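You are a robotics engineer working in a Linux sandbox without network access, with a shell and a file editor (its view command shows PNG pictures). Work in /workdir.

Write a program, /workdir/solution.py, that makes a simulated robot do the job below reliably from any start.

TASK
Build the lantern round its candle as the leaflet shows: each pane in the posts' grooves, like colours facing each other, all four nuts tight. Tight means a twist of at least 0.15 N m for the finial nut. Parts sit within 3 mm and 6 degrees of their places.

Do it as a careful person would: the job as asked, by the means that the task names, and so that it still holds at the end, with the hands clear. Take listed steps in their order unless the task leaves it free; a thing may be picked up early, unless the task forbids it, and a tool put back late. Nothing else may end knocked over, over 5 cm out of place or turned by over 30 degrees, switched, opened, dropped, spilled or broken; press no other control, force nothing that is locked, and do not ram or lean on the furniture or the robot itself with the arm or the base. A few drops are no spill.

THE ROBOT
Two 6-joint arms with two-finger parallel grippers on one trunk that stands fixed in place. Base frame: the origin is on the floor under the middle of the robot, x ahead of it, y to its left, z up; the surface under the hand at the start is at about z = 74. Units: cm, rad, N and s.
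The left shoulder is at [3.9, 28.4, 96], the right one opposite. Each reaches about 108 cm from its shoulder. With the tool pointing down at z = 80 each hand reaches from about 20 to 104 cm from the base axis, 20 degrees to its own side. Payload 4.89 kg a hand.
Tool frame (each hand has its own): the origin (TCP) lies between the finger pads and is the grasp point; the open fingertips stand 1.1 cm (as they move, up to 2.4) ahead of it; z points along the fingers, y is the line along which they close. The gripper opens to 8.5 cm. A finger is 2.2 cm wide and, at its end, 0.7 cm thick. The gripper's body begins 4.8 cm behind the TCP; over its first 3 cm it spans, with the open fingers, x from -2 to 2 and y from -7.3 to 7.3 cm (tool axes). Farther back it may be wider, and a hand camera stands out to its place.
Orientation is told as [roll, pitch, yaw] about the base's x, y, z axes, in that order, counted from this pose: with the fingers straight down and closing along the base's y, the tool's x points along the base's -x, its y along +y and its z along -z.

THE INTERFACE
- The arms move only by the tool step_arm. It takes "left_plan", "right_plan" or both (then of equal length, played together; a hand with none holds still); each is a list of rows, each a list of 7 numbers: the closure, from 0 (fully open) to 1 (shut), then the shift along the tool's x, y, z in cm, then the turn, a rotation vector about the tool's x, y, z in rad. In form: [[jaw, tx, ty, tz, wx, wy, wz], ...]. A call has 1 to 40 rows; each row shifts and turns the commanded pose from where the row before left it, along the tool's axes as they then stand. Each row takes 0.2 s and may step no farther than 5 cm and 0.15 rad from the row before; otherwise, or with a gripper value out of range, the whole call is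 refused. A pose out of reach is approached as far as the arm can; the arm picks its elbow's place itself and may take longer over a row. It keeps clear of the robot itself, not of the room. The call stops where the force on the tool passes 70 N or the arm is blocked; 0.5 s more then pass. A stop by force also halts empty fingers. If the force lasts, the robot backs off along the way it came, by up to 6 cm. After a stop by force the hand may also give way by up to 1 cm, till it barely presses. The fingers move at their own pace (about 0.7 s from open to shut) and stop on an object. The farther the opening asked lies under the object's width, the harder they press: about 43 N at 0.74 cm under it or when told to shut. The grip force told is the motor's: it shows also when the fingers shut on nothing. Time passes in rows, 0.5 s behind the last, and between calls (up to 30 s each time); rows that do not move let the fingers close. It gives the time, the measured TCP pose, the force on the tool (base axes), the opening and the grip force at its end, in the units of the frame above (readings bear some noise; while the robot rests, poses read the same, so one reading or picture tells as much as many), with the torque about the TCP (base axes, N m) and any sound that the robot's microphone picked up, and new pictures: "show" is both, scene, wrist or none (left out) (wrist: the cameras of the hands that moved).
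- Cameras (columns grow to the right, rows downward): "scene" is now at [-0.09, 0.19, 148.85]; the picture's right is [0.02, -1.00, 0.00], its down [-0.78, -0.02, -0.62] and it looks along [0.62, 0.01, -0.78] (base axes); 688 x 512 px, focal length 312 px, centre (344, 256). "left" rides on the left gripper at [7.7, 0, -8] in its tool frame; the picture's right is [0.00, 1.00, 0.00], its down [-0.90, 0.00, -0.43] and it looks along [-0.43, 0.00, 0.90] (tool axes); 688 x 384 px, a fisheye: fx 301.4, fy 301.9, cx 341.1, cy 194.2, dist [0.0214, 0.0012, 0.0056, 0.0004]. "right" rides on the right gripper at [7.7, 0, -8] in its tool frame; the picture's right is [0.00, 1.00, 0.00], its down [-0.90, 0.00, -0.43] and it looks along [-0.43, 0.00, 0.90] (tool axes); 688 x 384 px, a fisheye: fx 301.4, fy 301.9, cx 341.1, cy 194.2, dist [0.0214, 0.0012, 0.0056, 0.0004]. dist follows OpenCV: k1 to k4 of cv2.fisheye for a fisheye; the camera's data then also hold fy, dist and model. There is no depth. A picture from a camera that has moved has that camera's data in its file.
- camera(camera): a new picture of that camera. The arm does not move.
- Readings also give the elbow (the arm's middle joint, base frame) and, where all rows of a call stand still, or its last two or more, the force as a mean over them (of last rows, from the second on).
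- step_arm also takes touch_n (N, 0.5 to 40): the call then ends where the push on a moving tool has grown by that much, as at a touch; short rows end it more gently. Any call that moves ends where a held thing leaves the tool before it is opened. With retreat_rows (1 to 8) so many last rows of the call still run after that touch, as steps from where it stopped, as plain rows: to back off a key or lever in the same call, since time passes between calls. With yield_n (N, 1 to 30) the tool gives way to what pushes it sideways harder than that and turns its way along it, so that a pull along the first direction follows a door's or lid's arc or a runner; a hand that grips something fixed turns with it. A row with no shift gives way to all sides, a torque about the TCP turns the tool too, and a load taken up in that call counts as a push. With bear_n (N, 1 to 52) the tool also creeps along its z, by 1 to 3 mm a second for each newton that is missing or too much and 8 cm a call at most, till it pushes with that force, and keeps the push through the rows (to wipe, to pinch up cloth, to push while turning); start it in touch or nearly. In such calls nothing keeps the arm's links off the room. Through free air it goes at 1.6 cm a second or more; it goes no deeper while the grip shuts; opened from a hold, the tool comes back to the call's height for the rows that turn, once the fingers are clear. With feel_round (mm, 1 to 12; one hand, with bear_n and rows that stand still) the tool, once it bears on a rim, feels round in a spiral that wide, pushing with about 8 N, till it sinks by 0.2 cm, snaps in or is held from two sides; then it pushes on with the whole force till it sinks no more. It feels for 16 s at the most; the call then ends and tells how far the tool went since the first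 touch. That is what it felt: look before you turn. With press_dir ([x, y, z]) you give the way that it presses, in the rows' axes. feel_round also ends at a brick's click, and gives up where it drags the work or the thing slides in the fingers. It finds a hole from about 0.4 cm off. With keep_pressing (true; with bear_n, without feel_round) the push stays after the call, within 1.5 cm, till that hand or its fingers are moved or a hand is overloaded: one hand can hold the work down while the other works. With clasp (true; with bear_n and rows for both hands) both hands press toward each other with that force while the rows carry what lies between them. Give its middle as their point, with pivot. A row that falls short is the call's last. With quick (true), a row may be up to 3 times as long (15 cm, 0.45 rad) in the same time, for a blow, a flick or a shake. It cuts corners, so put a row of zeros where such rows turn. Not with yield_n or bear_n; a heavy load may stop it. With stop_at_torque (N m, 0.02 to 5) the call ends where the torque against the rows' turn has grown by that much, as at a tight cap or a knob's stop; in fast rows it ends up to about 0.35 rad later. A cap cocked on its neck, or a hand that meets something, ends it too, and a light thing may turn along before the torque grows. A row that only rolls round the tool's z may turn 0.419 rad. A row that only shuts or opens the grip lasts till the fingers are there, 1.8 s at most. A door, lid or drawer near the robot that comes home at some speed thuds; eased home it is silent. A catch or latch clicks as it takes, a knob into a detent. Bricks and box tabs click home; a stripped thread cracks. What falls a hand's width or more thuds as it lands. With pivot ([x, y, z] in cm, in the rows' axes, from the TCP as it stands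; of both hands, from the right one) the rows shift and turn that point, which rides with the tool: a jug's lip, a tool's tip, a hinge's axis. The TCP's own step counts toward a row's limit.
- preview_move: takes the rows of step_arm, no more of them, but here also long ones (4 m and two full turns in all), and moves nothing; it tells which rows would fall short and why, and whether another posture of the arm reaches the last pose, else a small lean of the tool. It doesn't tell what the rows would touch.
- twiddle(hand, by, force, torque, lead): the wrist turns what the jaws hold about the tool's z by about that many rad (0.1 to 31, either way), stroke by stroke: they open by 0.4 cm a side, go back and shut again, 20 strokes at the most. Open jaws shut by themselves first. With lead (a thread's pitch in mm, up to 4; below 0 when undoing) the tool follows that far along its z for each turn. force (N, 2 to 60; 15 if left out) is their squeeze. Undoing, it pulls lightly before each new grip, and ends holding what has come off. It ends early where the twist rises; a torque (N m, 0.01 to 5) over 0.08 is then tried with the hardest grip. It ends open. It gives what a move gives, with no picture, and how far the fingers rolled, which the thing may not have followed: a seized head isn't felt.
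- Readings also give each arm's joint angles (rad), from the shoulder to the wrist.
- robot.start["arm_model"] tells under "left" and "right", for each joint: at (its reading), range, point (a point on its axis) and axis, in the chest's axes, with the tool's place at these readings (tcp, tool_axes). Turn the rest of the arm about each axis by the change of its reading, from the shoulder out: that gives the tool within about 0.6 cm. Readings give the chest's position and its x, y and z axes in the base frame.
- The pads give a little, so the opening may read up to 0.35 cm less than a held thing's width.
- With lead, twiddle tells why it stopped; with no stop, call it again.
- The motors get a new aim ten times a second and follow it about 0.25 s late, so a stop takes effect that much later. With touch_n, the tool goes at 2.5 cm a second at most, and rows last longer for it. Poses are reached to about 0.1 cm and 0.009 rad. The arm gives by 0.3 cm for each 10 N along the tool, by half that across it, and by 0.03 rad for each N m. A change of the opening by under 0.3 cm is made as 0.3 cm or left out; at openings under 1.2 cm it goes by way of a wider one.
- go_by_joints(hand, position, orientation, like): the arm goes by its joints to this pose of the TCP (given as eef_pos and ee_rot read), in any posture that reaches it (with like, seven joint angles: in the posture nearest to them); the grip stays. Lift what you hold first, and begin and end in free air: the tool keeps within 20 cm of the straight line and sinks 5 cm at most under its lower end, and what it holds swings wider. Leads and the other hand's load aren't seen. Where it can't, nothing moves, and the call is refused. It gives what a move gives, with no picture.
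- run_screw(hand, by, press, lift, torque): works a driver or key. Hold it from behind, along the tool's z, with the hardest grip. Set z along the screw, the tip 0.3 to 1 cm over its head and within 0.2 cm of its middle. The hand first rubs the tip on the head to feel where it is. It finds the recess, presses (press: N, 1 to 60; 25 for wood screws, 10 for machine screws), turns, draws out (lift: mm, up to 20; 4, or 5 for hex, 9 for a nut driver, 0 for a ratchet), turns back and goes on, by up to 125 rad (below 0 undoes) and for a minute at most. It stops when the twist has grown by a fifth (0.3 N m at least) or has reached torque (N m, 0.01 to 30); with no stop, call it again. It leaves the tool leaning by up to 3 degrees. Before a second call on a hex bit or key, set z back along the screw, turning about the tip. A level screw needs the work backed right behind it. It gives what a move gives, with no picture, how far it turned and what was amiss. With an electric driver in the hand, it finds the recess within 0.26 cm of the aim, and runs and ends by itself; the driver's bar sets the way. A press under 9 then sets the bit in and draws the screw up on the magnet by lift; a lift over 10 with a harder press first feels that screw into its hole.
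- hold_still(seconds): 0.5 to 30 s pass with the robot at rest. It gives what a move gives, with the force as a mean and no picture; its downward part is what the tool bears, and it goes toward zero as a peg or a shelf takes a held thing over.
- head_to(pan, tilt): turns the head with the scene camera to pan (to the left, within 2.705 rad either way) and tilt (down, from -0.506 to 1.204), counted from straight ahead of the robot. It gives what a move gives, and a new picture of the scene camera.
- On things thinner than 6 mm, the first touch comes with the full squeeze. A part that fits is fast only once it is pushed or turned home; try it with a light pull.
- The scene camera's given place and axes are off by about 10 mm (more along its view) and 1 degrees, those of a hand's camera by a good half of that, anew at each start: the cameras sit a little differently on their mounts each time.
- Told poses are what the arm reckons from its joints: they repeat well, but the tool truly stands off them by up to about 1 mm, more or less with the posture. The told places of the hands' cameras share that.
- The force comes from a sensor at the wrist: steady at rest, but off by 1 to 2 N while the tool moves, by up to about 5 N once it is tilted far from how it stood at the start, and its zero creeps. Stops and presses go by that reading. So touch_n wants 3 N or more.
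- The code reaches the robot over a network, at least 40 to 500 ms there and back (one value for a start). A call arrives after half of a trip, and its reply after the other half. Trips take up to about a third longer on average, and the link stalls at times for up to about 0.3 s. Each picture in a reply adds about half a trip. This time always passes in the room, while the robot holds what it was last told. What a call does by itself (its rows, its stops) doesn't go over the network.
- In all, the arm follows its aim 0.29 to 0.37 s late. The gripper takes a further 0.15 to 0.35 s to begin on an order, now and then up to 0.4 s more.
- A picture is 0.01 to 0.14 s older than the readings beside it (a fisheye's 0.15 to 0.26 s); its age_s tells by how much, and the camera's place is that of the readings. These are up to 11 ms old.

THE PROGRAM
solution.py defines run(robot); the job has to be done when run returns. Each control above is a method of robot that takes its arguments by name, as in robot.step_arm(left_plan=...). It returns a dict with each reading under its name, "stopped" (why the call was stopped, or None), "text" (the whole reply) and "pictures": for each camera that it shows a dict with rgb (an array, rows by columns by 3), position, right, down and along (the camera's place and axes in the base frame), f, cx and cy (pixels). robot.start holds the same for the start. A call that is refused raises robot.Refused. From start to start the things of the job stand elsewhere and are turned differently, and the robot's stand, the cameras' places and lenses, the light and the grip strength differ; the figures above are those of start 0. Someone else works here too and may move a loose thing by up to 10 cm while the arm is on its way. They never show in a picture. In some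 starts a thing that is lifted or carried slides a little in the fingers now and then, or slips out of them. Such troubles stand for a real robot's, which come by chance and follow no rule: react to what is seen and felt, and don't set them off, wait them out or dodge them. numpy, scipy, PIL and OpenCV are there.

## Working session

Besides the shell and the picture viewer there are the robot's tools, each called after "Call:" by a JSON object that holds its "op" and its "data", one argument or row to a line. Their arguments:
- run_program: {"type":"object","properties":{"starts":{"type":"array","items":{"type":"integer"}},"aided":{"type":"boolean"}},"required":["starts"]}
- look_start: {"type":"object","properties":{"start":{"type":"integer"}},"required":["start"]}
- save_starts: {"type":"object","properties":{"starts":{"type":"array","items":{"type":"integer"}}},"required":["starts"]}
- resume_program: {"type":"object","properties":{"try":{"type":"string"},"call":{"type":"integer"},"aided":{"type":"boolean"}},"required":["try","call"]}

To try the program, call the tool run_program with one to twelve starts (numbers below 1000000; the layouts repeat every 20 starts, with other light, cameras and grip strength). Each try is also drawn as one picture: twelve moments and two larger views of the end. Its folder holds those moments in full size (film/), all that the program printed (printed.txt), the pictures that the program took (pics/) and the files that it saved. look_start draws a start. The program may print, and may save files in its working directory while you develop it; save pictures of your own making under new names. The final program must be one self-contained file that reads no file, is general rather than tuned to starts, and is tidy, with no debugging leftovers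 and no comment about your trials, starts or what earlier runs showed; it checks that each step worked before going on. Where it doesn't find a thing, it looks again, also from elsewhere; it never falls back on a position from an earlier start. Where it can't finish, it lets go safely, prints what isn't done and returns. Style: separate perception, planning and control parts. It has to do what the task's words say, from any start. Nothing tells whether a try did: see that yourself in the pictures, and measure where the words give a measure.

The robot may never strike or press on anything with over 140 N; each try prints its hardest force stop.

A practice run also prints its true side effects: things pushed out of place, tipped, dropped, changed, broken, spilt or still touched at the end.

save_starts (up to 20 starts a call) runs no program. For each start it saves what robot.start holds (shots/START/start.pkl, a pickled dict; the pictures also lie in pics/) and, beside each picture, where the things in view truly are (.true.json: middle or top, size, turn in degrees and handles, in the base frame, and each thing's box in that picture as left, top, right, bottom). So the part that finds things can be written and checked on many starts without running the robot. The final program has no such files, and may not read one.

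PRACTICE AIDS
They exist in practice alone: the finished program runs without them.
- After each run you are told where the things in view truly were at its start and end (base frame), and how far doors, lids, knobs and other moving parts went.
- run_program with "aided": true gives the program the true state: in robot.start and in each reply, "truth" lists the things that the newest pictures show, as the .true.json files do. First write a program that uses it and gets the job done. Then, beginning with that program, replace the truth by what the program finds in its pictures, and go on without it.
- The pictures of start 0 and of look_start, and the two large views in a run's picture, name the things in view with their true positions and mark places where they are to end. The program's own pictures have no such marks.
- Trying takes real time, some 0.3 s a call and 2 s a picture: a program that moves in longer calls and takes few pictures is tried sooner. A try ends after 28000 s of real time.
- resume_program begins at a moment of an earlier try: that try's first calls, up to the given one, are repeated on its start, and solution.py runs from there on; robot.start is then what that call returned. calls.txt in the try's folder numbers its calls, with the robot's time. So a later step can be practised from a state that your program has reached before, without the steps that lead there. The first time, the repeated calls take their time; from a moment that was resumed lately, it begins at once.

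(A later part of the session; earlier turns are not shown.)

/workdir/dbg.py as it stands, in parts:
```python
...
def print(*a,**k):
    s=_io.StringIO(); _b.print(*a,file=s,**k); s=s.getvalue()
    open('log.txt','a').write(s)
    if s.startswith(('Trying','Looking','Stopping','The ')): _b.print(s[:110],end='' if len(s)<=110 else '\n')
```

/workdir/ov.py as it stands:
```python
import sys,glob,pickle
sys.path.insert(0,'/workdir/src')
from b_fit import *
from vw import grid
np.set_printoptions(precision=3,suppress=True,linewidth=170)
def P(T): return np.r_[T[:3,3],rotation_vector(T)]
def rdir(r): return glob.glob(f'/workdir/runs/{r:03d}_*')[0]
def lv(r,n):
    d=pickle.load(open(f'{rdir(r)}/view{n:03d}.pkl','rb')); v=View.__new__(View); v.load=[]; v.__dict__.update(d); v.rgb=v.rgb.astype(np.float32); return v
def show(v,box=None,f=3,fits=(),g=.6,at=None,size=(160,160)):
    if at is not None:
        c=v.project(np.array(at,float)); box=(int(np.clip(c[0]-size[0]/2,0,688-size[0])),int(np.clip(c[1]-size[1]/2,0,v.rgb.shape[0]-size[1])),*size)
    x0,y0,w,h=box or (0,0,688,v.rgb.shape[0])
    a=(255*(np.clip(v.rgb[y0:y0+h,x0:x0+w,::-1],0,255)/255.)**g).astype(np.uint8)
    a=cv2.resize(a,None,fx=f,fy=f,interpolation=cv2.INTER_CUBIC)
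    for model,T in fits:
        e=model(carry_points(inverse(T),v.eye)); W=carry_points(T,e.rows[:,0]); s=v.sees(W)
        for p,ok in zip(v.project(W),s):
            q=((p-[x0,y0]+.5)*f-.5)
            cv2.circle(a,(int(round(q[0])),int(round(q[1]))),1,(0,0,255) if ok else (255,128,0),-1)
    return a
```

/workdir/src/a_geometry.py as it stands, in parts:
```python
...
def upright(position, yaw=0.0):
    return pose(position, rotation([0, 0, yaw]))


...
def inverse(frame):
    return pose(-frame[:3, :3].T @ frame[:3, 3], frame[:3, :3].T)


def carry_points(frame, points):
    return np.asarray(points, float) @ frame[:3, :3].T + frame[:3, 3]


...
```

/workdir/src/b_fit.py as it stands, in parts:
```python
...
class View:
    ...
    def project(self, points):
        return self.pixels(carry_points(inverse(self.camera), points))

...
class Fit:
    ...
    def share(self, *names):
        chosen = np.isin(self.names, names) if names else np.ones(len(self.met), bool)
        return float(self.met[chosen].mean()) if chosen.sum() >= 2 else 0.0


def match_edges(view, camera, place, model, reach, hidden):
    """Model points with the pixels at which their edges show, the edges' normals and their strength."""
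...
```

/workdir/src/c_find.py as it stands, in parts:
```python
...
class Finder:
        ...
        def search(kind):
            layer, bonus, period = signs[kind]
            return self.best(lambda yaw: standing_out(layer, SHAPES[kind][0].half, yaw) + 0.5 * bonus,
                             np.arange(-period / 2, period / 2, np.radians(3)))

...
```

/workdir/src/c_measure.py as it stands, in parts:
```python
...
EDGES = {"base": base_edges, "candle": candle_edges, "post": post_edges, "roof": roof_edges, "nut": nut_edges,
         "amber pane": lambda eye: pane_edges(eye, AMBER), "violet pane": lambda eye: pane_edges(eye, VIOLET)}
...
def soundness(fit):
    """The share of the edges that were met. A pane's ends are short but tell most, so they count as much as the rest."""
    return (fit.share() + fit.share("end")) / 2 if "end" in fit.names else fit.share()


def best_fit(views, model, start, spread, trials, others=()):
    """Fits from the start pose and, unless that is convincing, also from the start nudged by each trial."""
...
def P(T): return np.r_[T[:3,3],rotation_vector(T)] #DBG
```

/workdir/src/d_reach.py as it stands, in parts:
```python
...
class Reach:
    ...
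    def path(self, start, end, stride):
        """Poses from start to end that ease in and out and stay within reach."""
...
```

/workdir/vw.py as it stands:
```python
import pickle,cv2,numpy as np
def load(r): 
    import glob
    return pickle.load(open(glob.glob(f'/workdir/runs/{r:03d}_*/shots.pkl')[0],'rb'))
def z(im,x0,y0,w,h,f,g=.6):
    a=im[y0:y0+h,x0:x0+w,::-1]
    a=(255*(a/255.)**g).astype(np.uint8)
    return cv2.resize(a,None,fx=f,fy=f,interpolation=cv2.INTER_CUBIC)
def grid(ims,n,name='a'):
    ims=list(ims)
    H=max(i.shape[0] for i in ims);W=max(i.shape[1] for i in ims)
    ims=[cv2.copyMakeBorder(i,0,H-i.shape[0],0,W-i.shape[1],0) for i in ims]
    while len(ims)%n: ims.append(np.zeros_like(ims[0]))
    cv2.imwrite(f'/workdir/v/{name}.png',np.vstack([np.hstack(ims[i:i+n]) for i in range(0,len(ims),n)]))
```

Call:
{"op": "run_program", "data": {
  "starts": [1,2,3,4,5,6,7,8]
}}

```text
start 1: the program ran to its end; ended at 1283 s after 647 calls; force stops 0; side effects: none; picture: runs/019_start1/film.png
truly, at the start (base frame, cm): lantern candle middle [56.6, -4.8, 76.9], turned 125.0 degrees; grooved post middle [83.0, 24.0, 80.9], turned -99.0 degrees; grooved post middle [82.0, 17.4, 80.9], turned -99.0 degrees; grooved post middle [89.5, 23.0, 80.9], turned -99.0 degrees; grooved post middle [88.5, 16.5, 80.9], turned -99.0 degrees; amber pane middle [74.2, -17.3, 80.2], turned 4.0 degrees; violet pane middle [75.1, -29.2, 80.2], turned 4.0 degrees; amber pane middle [74.5, -21.3, 80.2], turned 4.0 degrees; violet pane middle [74.8, -25.2, 80.2], turned 4.0 degrees; lantern roof middle [67.8, 20.9, 76.1], turned 129.0 degrees; finial nut middle [48.5, -27.4, 75.1], turned 151.0 degrees; finial nut middle [84.8, -37.8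, 75.1], turned -156.0 degrees; finial nut middle [85.8, -15.9, 75.1], turned 52.0 degrees; finial nut middle [71.0, -34.9, 75.1], turned 69.0 degrees; pane rack middle [74.6, -23.2, 75.7], turned -86.0 degrees; lantern base middle [76.0, -2.5, 80.7], turned -90.0 degrees
truly, at the end (base frame, cm): grooved post middle [70.7, 2.6, 80.7], turned -90.0 degrees; grooved post middle [81.2, 2.6, 80.7], turned -180.0 degrees; grooved post middle [81.2, -7.8, 80.7], turned 89.0 degrees; grooved post middle [70.8, -7.8, 80.7], turned 0.0 degrees; violet pane middle [76.0, -7.7, 80.6], turned 0.0 degrees; amber pane middle [70.8, -2.5, 80.6], turned 90.0 degrees; violet pane middle [76.1, 2.7, 80.6], turned 0.0 degrees; lantern roof middle [76.0, -2.5, 88.3], turned 90.0 degrees; finial nut middle [81.2, 2.7, 87.6], turned -65.0 degrees; finial nut middle [70.8, 2.6, 87.6], turned -72.0 degrees; finial nut middle [81.2, -7.7, 87.6], turned -162.0 degrees; finial nut middle [70.8, -7.8, 87.6], turned 111.0 degrees
Looking again: the nut isn't where it was seen.
The lantern is built, and its four nuts are tight.

start 2: the program ran to its end; ended at 1750 s after 702 calls; force stops 0; side effects: none; picture: runs/019_start2/film.png
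truly, at the start (base frame, cm): lantern candle middle [52.8, 16.5, 76.9], turned 7.0 degrees; grooved post middle [73.6, 34.0, 80.9], turned -108.0 degrees; grooved post middle [71.5, 27.7, 80.9], turned -108.0 degrees; grooved post middle [79.9, 31.9, 80.9], turned -108.0 degrees; grooved post middle [77.8, 25.6, 80.9], turned -108.0 degrees; amber pane middle [75.4, -3.3, 80.2], turned 16.0 degrees; violet pane middle [78.8, -14.8, 80.2], turned 16.0 degrees; amber pane middle [76.5, -7.2, 80.2], turned 16.0 degrees; violet pane middle [77.7, -11.0, 80.2], turned 16.0 degrees; lantern roof middle [49.4, 31.4, 76.1], turned -133.0 degrees; finial nut middle [60.6, 18.2, 75.1], turned 79.0 degrees; finial nut middle [87.3, -8.4, 75.1], turned 3.0 degrees; finial nut middle [82.8, 3.9, 75.1], turned 102.0 degrees; finial nut middle [82.4, 15.2, 75.1], turned 27.0 degrees; pane rack middle [77.1, -9.1, 75.7], turned -74.0 degrees; lantern base middle [71.0, 12.5, 80.7], turned -90.0 degrees
truly, at the end (base frame, cm): grooved post middle [65.8, 17.7, 80.7], turned -91.0 degrees; grooved post middle [76.2, 7.3, 80.7], turned 90.0 degrees; grooved post middle [65.7, 7.2, 80.7], turned 0.0 degrees; violet pane middle [71.0, 7.3, 80.6], turned 0.0 degrees; amber pane middle [65.6, 12.6, 80.6], turned 90.0 degrees; lantern roof middle [71.0, 12.5, 88.3], turned -90.0 degrees; finial nut middle [76.2, 17.7, 87.6], turned 126.0 degrees; finial nut middle [76.2, 7.3, 87.6], turned 105.0 degrees; finial nut middle [65.8, 17.7, 87.6], turned -173.0 degrees; finial nut middle [65.8, 7.3, 87.6], turned 53.0 degrees
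Looking again: the nut isn't where it was seen.
Looking again: the nut isn't where it was seen.
The lantern is built, and its four nuts are tight.

start 3: the program ran to its end; ended at 1091 s after 471 calls; force stops 0; side effects: none; picture: runs/019_start3/film.png
truly, at the start (base frame, cm): lantern candle middle [56.4, -2.1, 76.9], turned 109.0 degrees; grooved post middle [72.4, 22.3, 80.9], turned -61.0 degrees; grooved post middle [75.6, 16.5, 80.9], turned -61.0 degrees; grooved post middle [78.1, 25.5, 80.9], turned -61.0 degrees; grooved post middle [81.4, 19.8, 80.9], turned -61.0 degrees; amber pane middle [83.6, -14.8, 80.2], turned 4.0 degrees; violet pane middle [84.4, -26.7, 80.2], turned 4.0 degrees; amber pane middle [83.9, -18.7, 80.2], turned 4.0 degrees; violet pane middle [84.1, -22.7, 80.2], turned 4.0 degrees; lantern roof middle [54.0, 12.1, 76.1], turned 97.0 degrees; finial nut middle [63.3, -11.4, 75.1], turned 150.0 degrees; finial nut middle [71.0, -15.7, 75.1], turned 100.0 degrees; finial nut middle [66.0, -24.1, 75.1], turned 55.0 degrees; finial nut middle [56.9, -23.5, 75.1], turned -170.0 degrees; pane rack middle [84.0, -20.7, 75.7], turned -86.0 degrees; peg board middle [76.9, 21.0, 75.5], turned -61.0 degrees
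truly, at the end (base frame, cm): lantern candle middle [75.8, -2.7, 78.1], turned 108.0 degrees; grooved post middle [81.0, 2.6, 80.7], turned -180.0 degrees; grooved post middle [70.7, 2.6, 80.7], turned -90.0 degrees; grooved post middle [70.7, -7.9, 80.7], turned 0.0 degrees; grooved post middle [81.1, -7.7, 80.7], turned 90.0 degrees; amber pane middle [83.6, -14.8, 80.2], turned 4.0 degrees; violet pane middle [84.4, -26.7, 80.2], turned 4.0 degrees; amber pane middle [83.9, -18.7, 80.2], turned 4.0 degrees; violet pane middle [84.1, -22.7, 80.2], turned 4.0 degrees; lantern roof middle [54.0, 12.1, 76.1], turned 97.0 degrees; finial nut middle [63.3, -11.4, 75.1], turned 150.0 degrees; finial nut middle [71.0, -15.7, 75.1], turned 100.0 degrees; finial nut middle [66.0, -24.1, 75.1], turned 55.0 degrees; finial nut middle [56.9, -23.5, 75.1], turned -170.0 degrees
Trying again: the candle doesn't go in.
Looking again: the candle doesn't go in.
Looking again: the amber pane isn't where it was seen.
Looking again: the amber pane isn't where it was seen.
Looking again: the amber pane isn't where it was seen.
Looking again: the amber pane isn't where it was seen.
Looking again: the amber pane isn't where it was seen.
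Stopping: the amber pane isn't where it was seen. Not in place: amber pane, amber pane, violet pane, violet pa

start 4: the program ran to its end; ended at 980 s after 460 calls; force stops 0; side effects: none; picture: runs/019_start4/film.png
truly, at the start (base frame, cm): lantern candle middle [55.6, -33.1, 76.9], turned -29.0 degrees; grooved post middle [67.4, 20.9, 80.9], turned -94.0 degrees; grooved post middle [66.9, 14.3, 80.9], turned -94.0 degrees; grooved post middle [73.9, 20.4, 80.9], turned -94.0 degrees; grooved post middle [73.5, 13.9, 80.9], turned -94.0 degrees; amber pane middle [75.8, -9.6, 80.2], turned 6.0 degrees; violet pane middle [77.0, -21.5, 80.2], turned 6.0 degrees; amber pane middle [76.2, -13.5, 80.2], turned 6.0 degrees; violet pane middle [76.6, -17.5, 80.2], turned 6.0 degrees; lantern roof middle [48.8, 20.9, 76.1], turned -4.0 degrees; finial nut middle [66.6, -12.1, 75.1], turned -30.0 degrees; finial nut middle [54.1, -12.7, 75.1], turned -108.0 degrees; finial nut middle [69.1, -32.4, 75.1], turned -145.0 degrees; finial nut middle [47.8, -13.1, 75.1], turned -46.0 degrees; peg board middle [70.4, 17.4, 75.5], turned -94.0 degrees; lantern base middle [66.0, 2.5, 80.7], turned -90.0 degrees
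truly, at the end (base frame, cm): lantern candle middle [65.9, 2.5, 78.1], turned -32.0 degrees; grooved post middle [60.8, 7.7, 80.7], turned -90.0 degrees; grooved post middle [71.2, 7.7, 80.7], turned -180.0 degrees; grooved post middle [71.2, -2.7, 80.7], turned 90.0 degrees; grooved post middle [60.8, -2.6, 80.7], turned 0.0 degrees; amber pane middle [75.8, -9.6, 80.2], turned 6.0 degrees; violet pane middle [77.0, -21.5, 80.2], turned 6.0 degrees; amber pane middle [76.2, -13.5, 80.2], turned 6.0 degrees; violet pane middle [76.6, -17.5, 80.2], turned 6.0 degrees; lantern roof middle [48.8, 20.9, 76.1], turned -4.0 degrees; finial nut middle [66.6, -12.1, 75.1], turned -30.0 degrees; finial nut middle [54.1, -12.7, 75.1], turned -108.0 degrees; finial nut middle [69.1, -32.4, 75.1], turned -145.0 degrees; finial nut middle [47.8, -13.1, 75.1], turned -46.0 degrees
Trying again: the candle doesn't go in.
Looking again: the candle doesn't go in.
Trying again: the candle doesn't go in.
Looking again: the amber pane isn't where it was seen.
Looking again: the amber pane isn't where it was seen.
Looking again: the amber pane isn't where it was seen.
Looking again: the amber pane isn't where it was seen.
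Looking again: the amber pane isn't where it was seen.
Stopping: the amber pane isn't where it was seen. Not in place: amber pane, amber pane, violet pane, violet pa

start 5: the program ran to its end; ended at 785 s after 344 calls; force stops 0; side effects: none; picture: runs/019_start5/film.png
truly, at the start (base frame, cm): lantern candle middle [60.3, -8.4, 76.9], turned 133.0 degrees; grooved post middle [81.6, 25.6, 80.9], turned -77.0 degrees; grooved post middle [83.0, 19.2, 80.9], turned -77.0 degrees; grooved post middle [88.0, 27.1, 80.9], turned -77.0 degrees; grooved post middle [89.5, 20.7, 80.9], turned -77.0 degrees; amber pane middle [77.5, -18.8, 80.2], turned 29.0 degrees; violet pane middle [83.2, -29.3, 80.2], turned 29.0 degrees; amber pane middle [79.4, -22.3, 80.2], turned 29.0 degrees; violet pane middle [81.3, -25.8, 80.2], turned 29.0 degrees; lantern roof middle [57.1, 20.1, 76.1], turned 68.0 degrees; finial nut middle [71.8, 14.3, 75.1], turned 36.0 degrees; finial nut middle [51.6, -5.4, 75.1], turned -148.0 degrees; finial nut middle [89.0, -4.6, 75.1], turned 45.0 degrees; finial nut middle [66.6, -34.6, 75.1], turned -114.0 degrees; peg board middle [85.5, 23.2, 75.5], turned -77.0 degrees
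truly, at the end (base frame, cm): lantern candle middle [76.0, -2.6, 78.1], turned 133.0 degrees; grooved post middle [81.3, 2.7, 80.7], turned -180.0 degrees; grooved post middle [70.9, 2.6, 80.7], turned -90.0 degrees; grooved post middle [70.9, -7.7, 80.7], turned 0.0 degrees; grooved post middle [89.5, 20.7, 80.9], turned -77.0 degrees; amber pane middle [77.5, -18.8, 80.2], turned 29.0 degrees; violet pane middle [83.2, -29.3, 80.2], turned 29.0 degrees; amber pane middle [79.4, -22.3, 80.2], turned 29.0 degrees; violet pane middle [81.3, -25.8, 80.2], turned 29.0 degrees; lantern roof middle [57.1, 20.1, 76.1], turned 68.0 degrees; finial nut middle [71.8, 14.3, 75.1], turned 36.0 degrees; finial nut middle [51.6, -5.4, 75.1], turned -148.0 degrees; finial nut middle [89.0, -4.6, 75.1], turned 45.0 degrees; finial nut middle [66.6, -34.6, 75.1], turned -114.0 degrees
Looking again: no hand can get at the post.
Looking again: no hand can get at the post.
Looking again: no hand can get at the post.
Looking again: no hand can get at the post.
Looking again: no hand can get at the post.
Stopping: no hand can get at the post. Not in place: post, amber pane, amber pane, violet pane, violet pane, r

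start 6: the program ran to its end; ended at 1048 s after 521 calls; force stops 0; side effects: none; picture: runs/019_start6/film.png
truly, at the start (base frame, cm): lantern candle middle [58.6, -24.5, 76.9], turned 6.0 degrees; grooved post middle [63.1, 26.4, 80.9], turned -86.0 degrees; grooved post middle [63.5, 19.8, 80.9], turned -86.0 degrees; grooved post middle [69.7, 26.9, 80.9], turned -86.0 degrees; grooved post middle [70.1, 20.3, 80.9], turned -86.0 degrees; amber pane middle [71.7, -15.5, 80.2], turned 26.0 degrees; violet pane middle [76.9, -26.3, 80.2], turned 26.0 degrees; amber pane middle [73.4, -19.1, 80.2], turned 26.0 degrees; violet pane middle [75.1, -22.7, 80.2], turned 26.0 degrees; lantern roof middle [45.2, 5.6, 76.1], turned -57.0 degrees; finial nut middle [57.8, -12.6, 75.1], turned -169.0 degrees; finial nut middle [77.9, -2.5, 75.1], turned -19.0 degrees; finial nut middle [61.3, -30.1, 75.1], turned -8.0 degrees; finial nut middle [42.4, -24.0, 75.1], turned 103.0 degrees; peg board middle [66.6, 23.3, 75.5], turned -86.0 degrees; pane rack middle [74.3, -20.9, 75.7], turned -64.0 degrees
truly, at the end (base frame, cm): lantern candle middle [65.9, 2.5, 78.1], turned 34.0 degrees; grooved post middle [71.2, 7.7, 80.7], turned -180.0 degrees; grooved post middle [60.9, 7.7, 80.7], turned -90.0 degrees; grooved post middle [60.8, -2.7, 80.7], turned 0.0 degrees; grooved post middle [71.2, -2.8, 80.7], turned 90.0 degrees; amber pane middle [71.3, 2.4, 80.6], turned 90.0 degrees; violet pane middle [76.9, -26.3, 80.2], turned 26.0 degrees; amber pane middle [60.9, 2.6, 80.6], turned 90.0 degrees; violet pane middle [75.1, -22.7, 80.2], turned 26.0 degrees; lantern roof middle [45.2, 5.6, 76.1], turned -57.0 degrees; finial nut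 middle [57.8, -12.6, 75.1], turned -169.0 degrees; finial nut middle [45.9, -14.1, 75.1], turned -112.0 degrees; finial nut middle [61.3, -30.1, 75.1], turned -8.0 degrees; finial nut middle [42.4, -24.0, 75.1], turned 103.0 degrees
Trying again: the candle doesn't go in.
Looking again: the amber pane isn't where it was seen.
Looking again: the amber pane isn't where it was seen.
Looking again: the violet pane isn't where it was seen.
Looking again: the violet pane isn't where it was seen.
Looking again: the violet pane isn't where it was seen.
Looking again: the violet pane isn't where it was seen.
Looking again: the violet pane isn't where it was seen.
Stopping: the violet pane isn't where it was seen. Not in place: violet pane, violet pane, roof, nut, nut, nut

start 7: the program ran to its end; ended at 1683 s after 715 calls; force stops 0; side effects: none; picture: runs/019_start7/film.png
truly, at the start (base frame, cm): lantern candle middle [83.1, -27.1, 76.9], turned -35.0 degrees; grooved post middle [82.1, 40.6, 80.9], turned -96.0 degrees; grooved post middle [81.4, 34.0, 80.9], turned -96.0 degrees; grooved post middle [88.6, 40.0, 80.9], turned -96.0 degrees; grooved post middle [88.0, 33.4, 80.9], turned -96.0 degrees; amber pane middle [81.1, -0.5, 80.2], turned -5.0 degrees; violet pane middle [80.0, -12.4, 80.2], turned -5.0 degrees; amber pane middle [80.7, -4.5, 80.2], turned -5.0 degrees; violet pane middle [80.3, -8.5, 80.2], turned -5.0 degrees; lantern roof middle [60.2, 35.1, 76.1], turned -37.0 degrees; finial nut middle [71.4, -14.2, 75.1], turned 128.0 degrees; finial nut middle [59.6, -23.5, 75.1], turned -97.0 degrees; finial nut middle [65.9, -0.8, 75.1], turned -48.0 degrees; finial nut middle [61.8, -14.9, 75.1], turned -92.0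 degrees; pane rack middle [80.5, -6.5, 75.7], turned -95.0 degrees; lantern base middle [76.0, 12.5, 80.7], turned -90.0 degrees
truly, at the end (base frame, cm): grooved post middle [70.7, 17.7, 80.7], turned -90.0 degrees; grooved post middle [81.1, 7.2, 80.7], turned 89.0 degrees; grooved post middle [70.7, 7.2, 80.7], turned 1.0 degrees; amber pane middle [70.7, 12.4, 80.6], turned -90.0 degrees; violet pane middle [75.9, 7.3, 80.6], turned 0.0 degrees; lantern roof middle [75.9, 12.5, 88.3], turned 0.0 degrees; finial nut middle [81.2, 7.3, 87.6], turned -107.0 degrees; finial nut middle [81.2, 17.7, 87.6], turned -37.0 degrees; finial nut middle [70.8, 17.7, 87.6], turned 77.0 degrees; finial nut middle [70.8, 7.3, 87.6], turned 53.0 degrees
Looking again: the violet pane isn't where it was seen.
Looking again: the nut left the right hand.
The lantern is built, and its four nuts are tight.

start 8: the program ran to its end; ended at 764 s after 362 calls; force stops 0; side effects: none; picture: runs/019_start8/film.png
truly, at the start (base frame, cm): lantern candle middle [52.4, 20.4, 76.9], turned 44.0 degrees; grooved post middle [68.7, 35.7, 80.9], turned -81.0 degrees; grooved post middle [69.8, 29.2, 80.9], turned -81.0 degrees; grooved post middle [75.2, 36.8, 80.9], turned -81.0 degrees; grooved post middle [76.3, 30.3, 80.9], turned -81.0 degrees; amber pane middle [77.8, -7.0, 80.2], turned -35.0 degrees; violet pane middle [71.0, -16.9, 80.2], turned -35.0 degrees; amber pane middle [75.5, -10.3, 80.2], turned -35.0 degrees; violet pane middle [73.3, -13.6, 80.2], turned -35.0 degrees; lantern roof middle [44.8, 33.1, 76.1], turned -167.0 degrees; finial nut middle [44.7, 10.2, 75.1], turned 26.0 degrees; finial nut middle [57.1, -8.7, 75.1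], turned -92.0 degrees; finial nut middle [48.3, -3.2, 75.1], turned -85.0 degrees; finial nut middle [47.5, -17.8, 75.1], turned 165.0 degrees; pane rack middle [74.4, -12.0, 75.7], turned -125.0 degrees; peg board middle [72.5, 33.0, 75.5], turned -81.0 degrees
truly, at the end (base frame, cm): lantern candle middle [66.0, 7.5, 78.1], turned 44.0 degrees; grooved post middle [71.2, 12.7, 80.7], turned 180.0 degrees; grooved post middle [60.8, 12.7, 80.7], turned -90.0 degrees; grooved post middle [68.6, 20.8, 79.5], turned -44.0 degrees; grooved post middle [60.7, 2.4, 80.7], turned 0.0 degrees; amber pane middle [77.8, -7.0, 80.2], turned -35.0 degrees; violet pane middle [71.0, -16.9, 80.2], turned -35.0 degrees; amber pane middle [75.5, -10.3, 80.2], turned -35.0 degrees; violet pane middle [73.3, -13.6, 80.2], turned -35.0 degrees; lantern roof middle [44.8, 33.1, 76.1], turned -167.0 degrees; finial nut middle [44.7, 10.2, 75.1], turned 26.0 degrees; finial nut middle [57.1, -8.7, 75.1], turned -92.0 degrees; finial nut middle [48.3, -3.2, 75.1], turned -85.0 degrees; finial nut middle [47.5, -17.8, 75.1], turned 165.0 degrees; peg board middle [72.5, 33.0, 75.5], turned -81.0 degrees
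Looking again: the post left the left hand.
Looking again: no post is to be seen.
Looking again: no post is to be seen.
Looking again: no post is to be seen.
Looking again: no post is to be seen.
Looking again: no post is to be seen.
Stopping: no post is to be seen. Not in place: post, amber pane, amber pane, violet pane, violet pane, roof, n
```

```bash
cd /workdir; for s in 3 4 6; do echo "== $s"; grep -E "candle|caught|felt|lowered|pane: " runs/019_start$s/log.txt | grep -v "stock\|^pane\|^candle" | cut -c1-190 | head -42; done
```

```text
== 3
   [view 24 t=156 look_over]      standing candle: 0.96 0.79 [ 0.151 -0.04   0.     0.     0.     0.   ]
   t=155.7 right candle from [56.401 -2.04 ] yaw -0.0 tilt 0.0 to [0.  0.  1.2]
   [view 25 t=162 pick_up]      standing candle: 0.77 0.57 [ 0.035 -0.018  0.     0.     0.     0.   ]
   [view 26 t=177 line_up]      held candle: 0.61 0.80 [-0.033  0.086 -0.051  0.007  0.004  0.   ] [ 0.064  0.095 -0.268  0.006 -0.026  0.   ]
   [view 27 t=181 line_up]      held candle: 0.73 0.76 [ 0.003  0.093 -0.004  0.005 -0.     0.   ] [ 0.003  0.094 -0.012  0.006 -0.003 -0.006]
      caught at 0.3519859807294381 [ 0.5 -0.2  1. ]
      felt round 0.3841553781234097 [-0.008 -0.2    0.384 -0.002  0.021 -0.021] [0.44 0.23 3.75]
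Trying again: the candle doesn't go in.
   [view 28 t=210 line_up]      held candle: 0.73 0.73 [ 0.007  0.092 -0.003  0.005 -0.001  0.   ] [ 0.007  0.092 -0.006  0.005 -0.002  0.   ]
   [view 29 t=213 line_up]      held candle: 0.69 0.75 [-0.002  0.093  0.005  0.005 -0.     0.   ] [-0.085  0.082  0.248  0.006  0.041  0.006]
      caught at 0.34963757685429186 [-0.2 -0.2  0.7]
      felt round 0.30949883549632773 [-0.083 -0.245  0.309  0.011 -0.027 -0.017] [-0.14 -0.06  3.81]
Looking again: the candle doesn't go in.
   [view 42 t=339 look_over]      standing candle: 0.97 0.81 [ 0.109 -0.061  0.     0.     0.     0.   ]
   t=339.4 right candle from [56.359 -2.061] yaw -0.0 tilt 0.0 to [0.  0.  1.2]
   [view 43 t=346 pick_up]      standing candle: 0.84 0.55 [0.054 0.012 0.    0.    0.    0.   ]
   [view 44 t=362 line_up]      held candle: 0.65 0.81 [-0.012  0.075 -0.042  0.003  0.004  0.   ] [ 0.095  0.083 -0.275  0.002 -0.027  0.   ]
   [view 45 t=364 line_up]      held candle: 0.72 0.82 [ 0.002  0.081 -0.004  0.002 -0.     0.   ] [-0.088  0.076  0.256  0.002  0.044  0.   ]
   [view 46 t=366 line_up]      held candle: 0.77 0.80 [-0.003  0.077  0.004  0.003  0.    -0.   ] [ 0.094  0.082 -0.248  0.002 -0.044 -0.006]
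      caught at 0.5658797863304557 [ 0.1 -0.5 -0.1]
      felt round 0.06631820456590276 [-0.135 -0.24   0.066  0.007  0.011  0.009] [-0.38 -0.73  3.85]
   [view 47 t=386 confirm]      standing candle: 0.99 0.82 [-0.109 -0.205  0.     0.     0.     0.   ]
      caught at 12.188724841663728 [-0.2 -0.2  1.8]
      felt round 4.4681315714855 [ 0.268  0.105  4.468  0.006 -0.012  0.003] [0.12 0.17 0.71]
      lowered 6 -0.021782051111145506 [-0.74  0.61  6.63]
      lowered 6 0.08472866787880662 [-1.1 -0.4  0.7]
      lowered 6 -0.013234843151153086 [ 0.5 -0.5  2.2]
      lowered 6 -0.015229189635363127 [-2.39 -0.38  4.58]
   [view 69 t=638 look_over]      standing amber pane: 1.00 0.75 [-0.393 -0.062  0.     0.     0.     0.011]
   [view 70 t=641 pick_up]      standing amber pane: 0.68 0.71 [-0.022  0.038  0.     0.     0.     0.002]
   [view 83 t=728 look_over]      standing amber pane: 1.00 0.70 [-0.193  0.351  0.     0.     0.     0.011]
   [view 84 t=732 pick_up]      standing amber pane: 0.68 0.68 [-0.014  0.015  0.     0.     0.     0.002]
   [view 97 t=822 look_over]      standing amber pane: 0.68 0.78 [-0.119  0.218  0.     0.     0.     0.013]
   [view 110 t=904 look_over]      standing amber pane: 1.00 0.72 [-0.41  -0.011  0.     0.     0.     0.01 ]
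   [view 111 t=909 pick_up]      standing amber pane: 0.68 0.69 [ 0.015 -0.02   0.     0.     0.     0.003]
   [view 124 t=994 look_over]      standing amber pane: 0.68 0.75 [-0.145  0.269  0.     0.     0.     0.011]
   [view 137 t=1077 look_over]      standing amber pane: 0.99 0.73 [-0.394  0.224  0.     0.     0.     0.01 ]
   [view 138 t=1081 pick_up]      standing amber pane: 0.68 0.79 [0.243 0.004 0.    0.    0.    0.001]
== 4
   [view 24 t=144 look_over]      standing candle: 0.84 0.84 [0.115 0.178 0.    0.    0.    0.   ]
   t=144.0 right candle from [ 55.615 -33.072] yaw -0.0 tilt 0.0 to [0.  0.  1.2]
   [view 25 t=149 pick_up]      standing candle: 0.90 0.64 [0.034 0.024 0.    0.    0.    0.   ]
   [view 26 t=164 line_up]      held candle: 0.63 0.79 [-0.039  0.047 -0.045  0.003  0.003  0.   ] [ 0.03   0.046 -0.253  0.003 -0.023 -0.006]
   [view 27 t=166 line_up]      held candle: 0.76 0.76 [ 0.003  0.045 -0.001  0.003  0.     0.   ] [0.004 0.045 0.002 0.003 0.002 0.   ]
      caught at 0.6879237930891549 [ 0.8 -0.2 -2. ]
      felt round 0.35945290374662875 [ 0.197 -0.043  0.359 -0.009  0.017 -0.002] [ 0.41 -1.07  3.2 ]
Trying again: the candle doesn't go in.
   [view 28 t=186 line_up]      held candle: 0.69 0.76 [ 0.007  0.044  0.006  0.003 -0.     0.   ] [-0.066  0.044  0.287  0.003  0.045  0.   ]
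   [view 29 t=188 line_up]      held candle: 0.82 0.81 [ 0.001  0.044 -0.004  0.003 -0.     0.   ] [-0.     0.044 -0.006  0.003 -0.002 -0.006]
      caught at 0.30635503577350676 [ 0.7 -0.1  0.5]
      felt round 0.30675247204715106 [ 0.156  0.076  0.307 -0.007  0.003  0.004] [ 0.75 -0.27  3.49]
Looking again: the candle doesn't go in.
   [view 42 t=288 look_over]      standing candle: 0.90 0.83 [ 0.186 -0.07   0.     0.     0.     0.   ]
   t=287.9 right candle from [ 55.686 -33.07 ] yaw -0.0 tilt 0.0 to [0.  0.  1.2]
   [view 43 t=294 pick_up]      standing candle: 0.93 0.63 [0.049 0.012 0.    0.    0.    0.   ]
   [view 44 t=310 line_up]      held candle: 0.63 0.82 [-0.019  0.05  -0.038  0.004  0.003 -0.   ] [ 0.059  0.048 -0.255  0.004 -0.021  0.006]
   [view 45 t=314 line_up]      held candle: 0.78 0.78 [ 0.002  0.048 -0.002  0.004 -0.     0.   ] [ 0.002  0.048 -0.004  0.004 -0.001  0.   ]
      caught at 0.30236996632282853 [ 0.5 -0.5  0.6]
      felt round 0.33262628935472094 [ 0.163  0.108  0.333 -0.011  0.     0.005] [ 0.66 -0.29  3.47]
Trying again: the candle doesn't go in.
   [view 46 t=330 line_up]      held candle: 0.71 0.78 [ 0.003  0.044  0.008  0.004 -0.     0.   ] [-0.072  0.044  0.292  0.005  0.043  0.   ]
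   [view 47 t=332 line_up]      held candle: 0.76 0.76 [-0.001  0.044  0.001  0.004 -0.     0.   ] [-0.075  0.044  0.281  0.005  0.043  0.   ]
      caught at 0.313639629832565 [-0.2  0.4 -0.1]
      felt round 0.27436769975901143 [-0.013 -0.03   0.274  0.003 -0.023 -0.029] [-0.12  0.03  3.23]
   [view 48 t=363 confirm]      standing candle: 0.96 0.88 [-0.056 -0.004  0.     0.     0.     0.   ]
      lowered 6 -0.07184142000139104 [-1.   0.3  0.8]
      lowered 6 -0.07913897186665508 [-0.99  0.97  4.74]
      lowered 6 -0.05832900511856565 [-1.29  0.83  5.46]
      lowered 6 -0.1063462662170025 [-0.81  0.19  3.31]
   [view 71 t=591 look_over]      standing amber pane: 0.68 0.67 [ 0.107  0.022  0.     0.     0.    -0.01 ]
   [view 84 t=670 look_over]      standing amber pane: 0.68 0.70 [-0.171  0.171  0.     0.     0.    -0.007]
   [view 97 t=741 look_over]      standing amber pane: 0.68 0.72 [ 0.127  0.03   0.     0.     0.    -0.011]
   [view 110 t=811 look_over]      standing amber pane: 0.68 0.67 [ 0.099  0.023  0.     0.     0.    -0.01 ]
   [view 123 t=892 look_over]      standing amber pane: 0.67 0.72 [-0.143  0.175  0.     0.     0.    -0.007]
   [view 136 t=971 look_over]      standing amber pane: 0.68 0.72 [ 0.105  0.033  0.     0.     0.    -0.012]
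== 6
   [view 24 t=143 look_over]      standing candle: 0.93 0.81 [-0.05  -0.046  0.     0.     0.     0.   ]
   t=143.0 right candle from [ 58.7   -24.546] yaw -0.52 tilt 0.0 to [0.  0.  1.2]
   [view 25 t=148 pick_up]      standing candle: 0.97 0.40 [ 0.043 -0.014  0.     0.     0.     0.   ]
   [view 26 t=162 line_up]      held candle: 0.59 0.76 [ 0.003  0.039  0.     0.002 -0.     0.   ] [ 0.07   0.046  0.239  0.003 -0.026  0.006]
   [view 27 t=164 line_up]      held candle: 0.82 0.86 [-0.     0.045 -0.003  0.003 -0.001  0.   ] [-0.126  0.036  0.331  0.002  0.05   0.006]
      caught at 0.3006484358483874 [0.6 0.2 1.3]
      felt round 0.31124203590866273 [ 0.161  0.035  0.311 -0.009  0.005  0.014] [ 0.98 -0.19  4.38]
Trying again: the candle doesn't go in.
   [view 28 t=180 line_up]      held candle: 0.71 0.91 [ 0.019  0.044  0.021  0.003 -0.002  0.   ] [-0.1    0.039  0.327  0.004  0.038 -0.006]
   [view 29 t=182 line_up]      held candle: 0.84 0.86 [-0.006  0.039  0.008  0.003  0.    -0.   ] [-0.014  0.038  0.022  0.002  0.003 -0.   ]
   [view 30 t=189 confirm]      standing candle: 0.93 0.83 [0.008 0.03  0.    0.    0.    0.   ]
      lowered 6 -0.07448293200015144 [0.4 0.2 0.9]
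      lowered 6 -0.07712532012646989 [0.4 0.3 0.6]
      lowered 6 -0.04936442450316747 [0.6 0.  0. ]
      lowered 6 -0.0601722449579114 [-0.79  0.24  5.32]
   [view 56 t=432 look_over]      standing amber pane: 0.68 0.78 [-0.312  0.149  0.     0.     0.     0.027]
   [view 69 t=509 look_over]      standing amber pane: 1.00 0.77 [-0.432  0.058  0.     0.     0.     0.026]
   [view 70 t=512 pick_up]      standing amber pane: 0.96 0.76 [ 0.036  0.005  0.     0.     0.    -0.   ]
   [view 71 t=525 line_up]      held amber pane: 0.71 1.00 [-0.045  0.044 -0.004  0.002 -0.002  0.002] [-0.036  0.042  0.284  0.002 -0.01   0.002]
   [view 72 t=527 line_up]      held amber pane: 1.00 1.00 [-0.001  0.041  0.008  0.002 -0.001  0.002] [-0.077  0.039  0.204  0.002  0.002  0.003]
      lowered 6 -0.17886519094304276 [-1.18 -0.01  3.4 ]
   [view 73 t=549 confirm]      standing amber pane: 1.00 0.73 [-0.    -0.053  0.     0.     0.    -0.001]
   [view 74 t=554 look_over]      standing amber pane: 1.00 0.75 [-0.344  0.063  0.     0.     0.     0.026]
   [view 75 t=557 pick_up]      standing amber pane: 0.67 0.79 [0.025 0.003 0.    0.    0.    0.003]
   [view 88 t=631 look_over]      standing amber pane: 0.99 0.76 [-0.206  0.032  0.     0.     0.     0.027]
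   [view 89 t=634 pick_up]      standing amber pane: 0.81 0.77 [ 0.026 -0.     0.     0.     0.     0.003]
   [view 90 t=647 line_up]      held amber pane: 1.00 1.00 [ 0.015  0.045  0.037  0.001 -0.011  0.001] [-0.091  0.043  0.31   0.002 -0.007  0.002]
   [view 91 t=649 line_up]      held amber pane: 0.99 1.00 [-0.002  0.044  0.01   0.001 -0.001  0.001] [-0.112  0.043  0.292  0.001  0.004  0.001]
      lowered 6 0.06696546669830639 [-0.8  0.6  0.7]
   [view 92 t=665 confirm]      standing amber pane: 1.00 0.62 [-0.    -0.029  0.     0.     0.    -0.002]
   [view 93 t=671 look_over]      standing violet pane: 0.65 0.99 [-0.057 -0.089  0.     0.     0.     0.025]
   [view 106 t=747 look_over]      standing violet pane: 0.64 1.01 [-0.164  0.045  0.     0.     0.     0.028]
   [view 119 t=817 look_over]      standing violet pane: 0.99 1.00 [-0.348  0.069  0.     0.     0.    -0.028]
   [view 120 t=820 pick_up]      standing violet pane: 0.61 1.01 [0.449 0.023 0.    0.    0.    0.004]
   [view 133 t=897 look_over]      standing violet pane: 0.65 0.98 [-0.06  -0.067  0.     0.     0.     0.025]
   [view 146 t=965 look_over]      standing violet pane: 0.89 0.98 [-0.222  0.031  0.     0.     0.     0.026]
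   [view 147 t=968 pick_up]      standing violet pane: 0.65 1.01 [ 0.167  0.006  0.     0.     0.    -0.004]
   [view 160 t=1040 look_over]      standing violet pane: 0.75 0.99 [-0.728  0.085  0.     0.     0.    -0.028]
```

```bash
cd /workdir && cat >> ov.py <<'E'
def rdir(r): return glob.glob(f'/workdir/runs/{r:03d}_*')[0] if isinstance(r,int) else f'/workdir/runs/{r[0]:03d}_start{r[1]}'
E
cat > m24.py <<'E'
from ov import *
from c_measure import *
ims=[]
def s(r,n,T,name):
    v=lv(r,n); f=best_fit([v],EDGES[name],T,(.5,.5,0,0,0,.08),[])
    print(n,P(f.pose),[(k,round(f.share(k),2),int((f.names==k).sum())) for k in np.unique(f.names)])
    for x in (-4.4,4.4):
        ims.append(show(v,at=carry_points(f.pose,[x,0,10.8]),size=(52,48),f=6,g=.7,fits=[(EDGES[name],f.pose)]))
    ims.append(show(v,at=carry_points(f.pose,[0,0,8]),size=(312,288),f=1,g=.7))
s((19,3),70,upright([83.6,-14.8,74.82],np.radians(4)),'amber pane')
s((19,4),71,upright([75.8,-9.6,74.82],np.radians(6)),'amber pane')
s((19,6),120,upright([75.1,-22.7,74.82],np.radians(26)),'violet pane')
s((19,6),93,upright([75.1,-22.7,74.82],np.radians(26)),'violet pane')
grid(ims,3)
E
python3 m24.py
```

```text
70 [ 83.512 -14.755  74.82    0.      0.      0.065] [(np.str_('end'), 0.33, 45), (np.str_('flank'), 0.95, 42), (np.str_('side'), 1.0, 44)]
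71 [75.694 -9.578 74.82   0.     0.     0.097] [(np.str_('end'), 0.67, 45), (np.str_('flank'), 0.76, 42), (np.str_('side'), 1.0, 44)]
120 [ 75.063 -22.746  74.82    0.      0.      0.447] [(np.str_('end'), 0.49, 45), (np.str_('flank'), 0.33, 42), (np.str_('side'), 1.0, 44)]
93 [ 75.097 -22.773  74.82    0.      0.      0.443] [(np.str_('end'), 0.67, 45), (np.str_('flank'), 0.67, 42), (np.str_('side'), 0.98, 44)]
```

View /workdir/v/a.png

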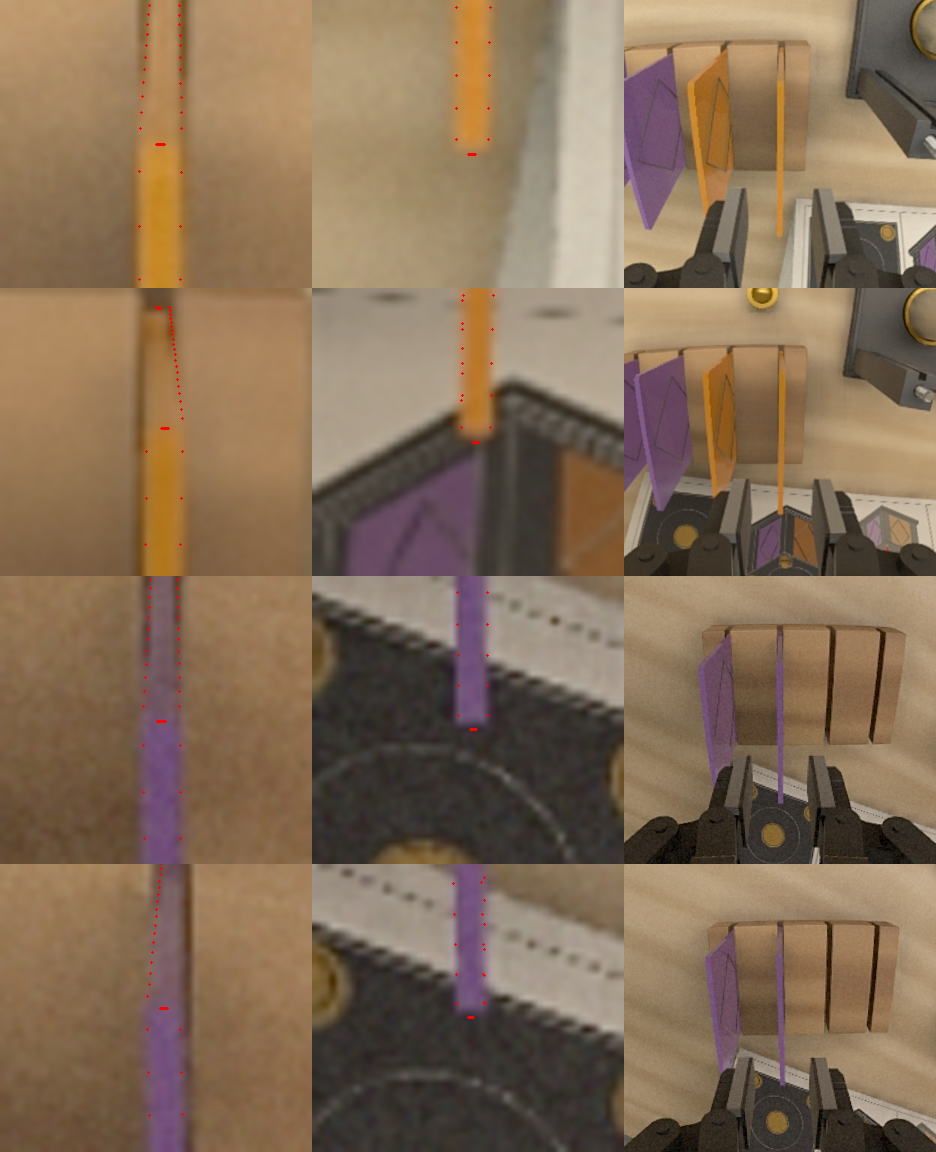

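```bash
cd /workdir && cat > lg.py <<'E'
"""parse logs: yields (run,start,view,caller,line)"""
from ov import *
import re,os
def entries(run,start):
    d=rdir((run,start)); f=d+'/log.txt'
    if not os.path.exists(f): f=d+'/printed.txt'
    cur=None; out=[]
    for l in open(f):
        m=re.search(r't=[\d.]+ (left|right) ([a-z ]+) from \[\s*(\S+)\s+(\S+?)\s*\] yaw (\S+) tilt (\S+)',l)
        if m: cur=dict(side=m[1],name=m[2],xy=(float(m[3]),float(m[4])),yaw=float(m[5]),tilt=float(m[6]))
        m=re.search(r'\[view (\d+) t=\d+ (\w+)\]\s+(standing|held) ([a-z ]+):',l)
        if m: out.append(dict(n=int(m[1]),by=m[2],what=m[3],name=m[4],cur=cur,line=l.strip()))
    return out
E
cat > m25.py <<'E'
from lg import *
from c_measure import *
for run,st in [(18,0)]+[(19,s) for s in (1,2,3,4,6,7)]:
    for e in entries(run,st):
        if 'pane' in e['name'] and e['by']=='pick_up':
            v=lv((run,st),e['n']); c=e['cur']
            T=upright([*c['xy'],74.82],c['yaw'])
            f=best_fit([v],EDGES[e['name']],T,(.5,.5,0,0,0,.08),[])
            pts,px,nr,stg,names=match_edges(v,v.camera,f.pose,EDGES[e['name']],3,None)
            miss=((px-v.project(carry_points(f.pose,pts)))*nr).sum(1)
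            loc=carry_points(inverse(v.tool),carry_points(f.pose,pts))
            o=[]
            for sel in ((loc[:,0]>0)&(pts[:,2]>5),(loc[:,0]<0)&(pts[:,2]>5),pts[:,2]<5):
                sel=sel&(names=='end')
                o.append('%5.2f(%4.1f)'%(np.median(miss[sel]),np.median(stg[sel])) if sel.any() else '   -  ')
            print(run,st,e['n'],e['name'][:3],*o,'side %.2f flank %.2f'%(np.median(miss[names=='side']),np.median(miss[names=='flank'])),round(soundness(f),2))
E
python3 m25.py
```

```text
18 0 119 amb  0.00( 9.9) -1.06(13.5) -0.88(12.3) side 0.04 flank -0.25 0.74
18 0 124 amb -0.11( 9.0) -0.95(13.5) -0.48(11.8) side 0.01 flank -0.23 0.72
18 0 129 vio -0.11( 8.3) -1.12(14.5) -0.07( 3.4) side 0.29 flank 0.65 0.67
18 0 134 vio -0.01( 9.6) -1.07(13.3) -0.36( 3.3) side 0.03 flank 0.55 0.72
19 1 51 amb  0.06( 8.9) -0.57(14.3) -0.88(11.1) side 0.18 flank -0.20 0.72
19 1 56 amb  0.03(10.1) -0.85(14.9) -0.67(11.8) side 0.20 flank -0.34 0.73
19 1 61 vio -0.01( 8.2) -0.78(15.5) -1.43( 4.0) side 0.48 flank -0.26 0.67
19 1 66 vio -0.00( 9.5) -0.76(16.7) -0.16( 4.5) side 0.36 flank -0.13 0.7
19 2 88 amb -0.27( 7.7) -1.14(12.5) -0.23(16.5) side -0.18 flank -0.89 0.94
19 2 93 amb  0.06( 7.6) -0.47(16.1) -0.00( 8.0) side 0.27 flank -0.32 0.93
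19 2 98 vio  0.27( 9.7)  0.03(10.4) -0.70( 4.6) side 0.63 flank 0.20 0.68
19 2 103 vio  0.14( 7.2) -0.14(10.5)  0.20( 3.5) side 0.49 flank -0.03 0.93
19 3 70 amb  0.03(10.5) -1.00(18.9) -0.92(12.7) side -0.05 flank -0.42 0.54
19 3 84 amb  0.01(12.1) -0.86(18.3) -1.06(14.6) side 0.05 flank -0.45 0.56
19 3 111 amb -0.01( 9.9) -1.18(17.9) -0.47(11.6) side 0.04 flank -0.47 0.54
19 3 138 amb  0.03(12.8) -0.92(20.9) -0.84(13.4) side 0.17 flank -0.46 0.52
19 6 70 amb  0.44( 9.5) -1.31(18.5) -0.36( 9.3) side -0.12 flank -0.16 1.0
19 6 75 amb -0.01(10.0) -1.53(19.5) -0.74(11.9) side 0.03 flank -0.08 0.77
19 6 89 amb  0.04(10.9) -1.56(18.6) -0.22( 9.5) side -0.10 flank -0.31 0.97
19 6 120 vio  0.25( 7.3) -1.22( 7.6) -0.29( 4.1) side 0.17 flank 0.48 0.56
19 6 147 vio  0.21( 7.8) -1.63( 8.0)  0.39( 5.4) side 0.21 flank 0.41 0.72
19 7 52 amb  0.15(10.8) -0.69(16.8) -0.76(11.7) side 0.24 flank -0.29 0.72
19 7 57 amb  0.32( 8.7) -0.53(19.6) -0.37(12.3) side 0.17 flank -0.27 0.96
19 7 62 vio  0.17( 8.6) -0.45(10.3) -0.49( 4.4) side 0.44 flank 0.13 0.69
19 7 67 vio -0.02( 9.0) -0.11(10.4) -0.01( 4.2) side 0.21 flank 0.06 0.96
19 7 81 vio  0.03( 8.7)  0.07(11.2) -0.46( 4.4) side 0.23 flank 0.08 0.72
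```

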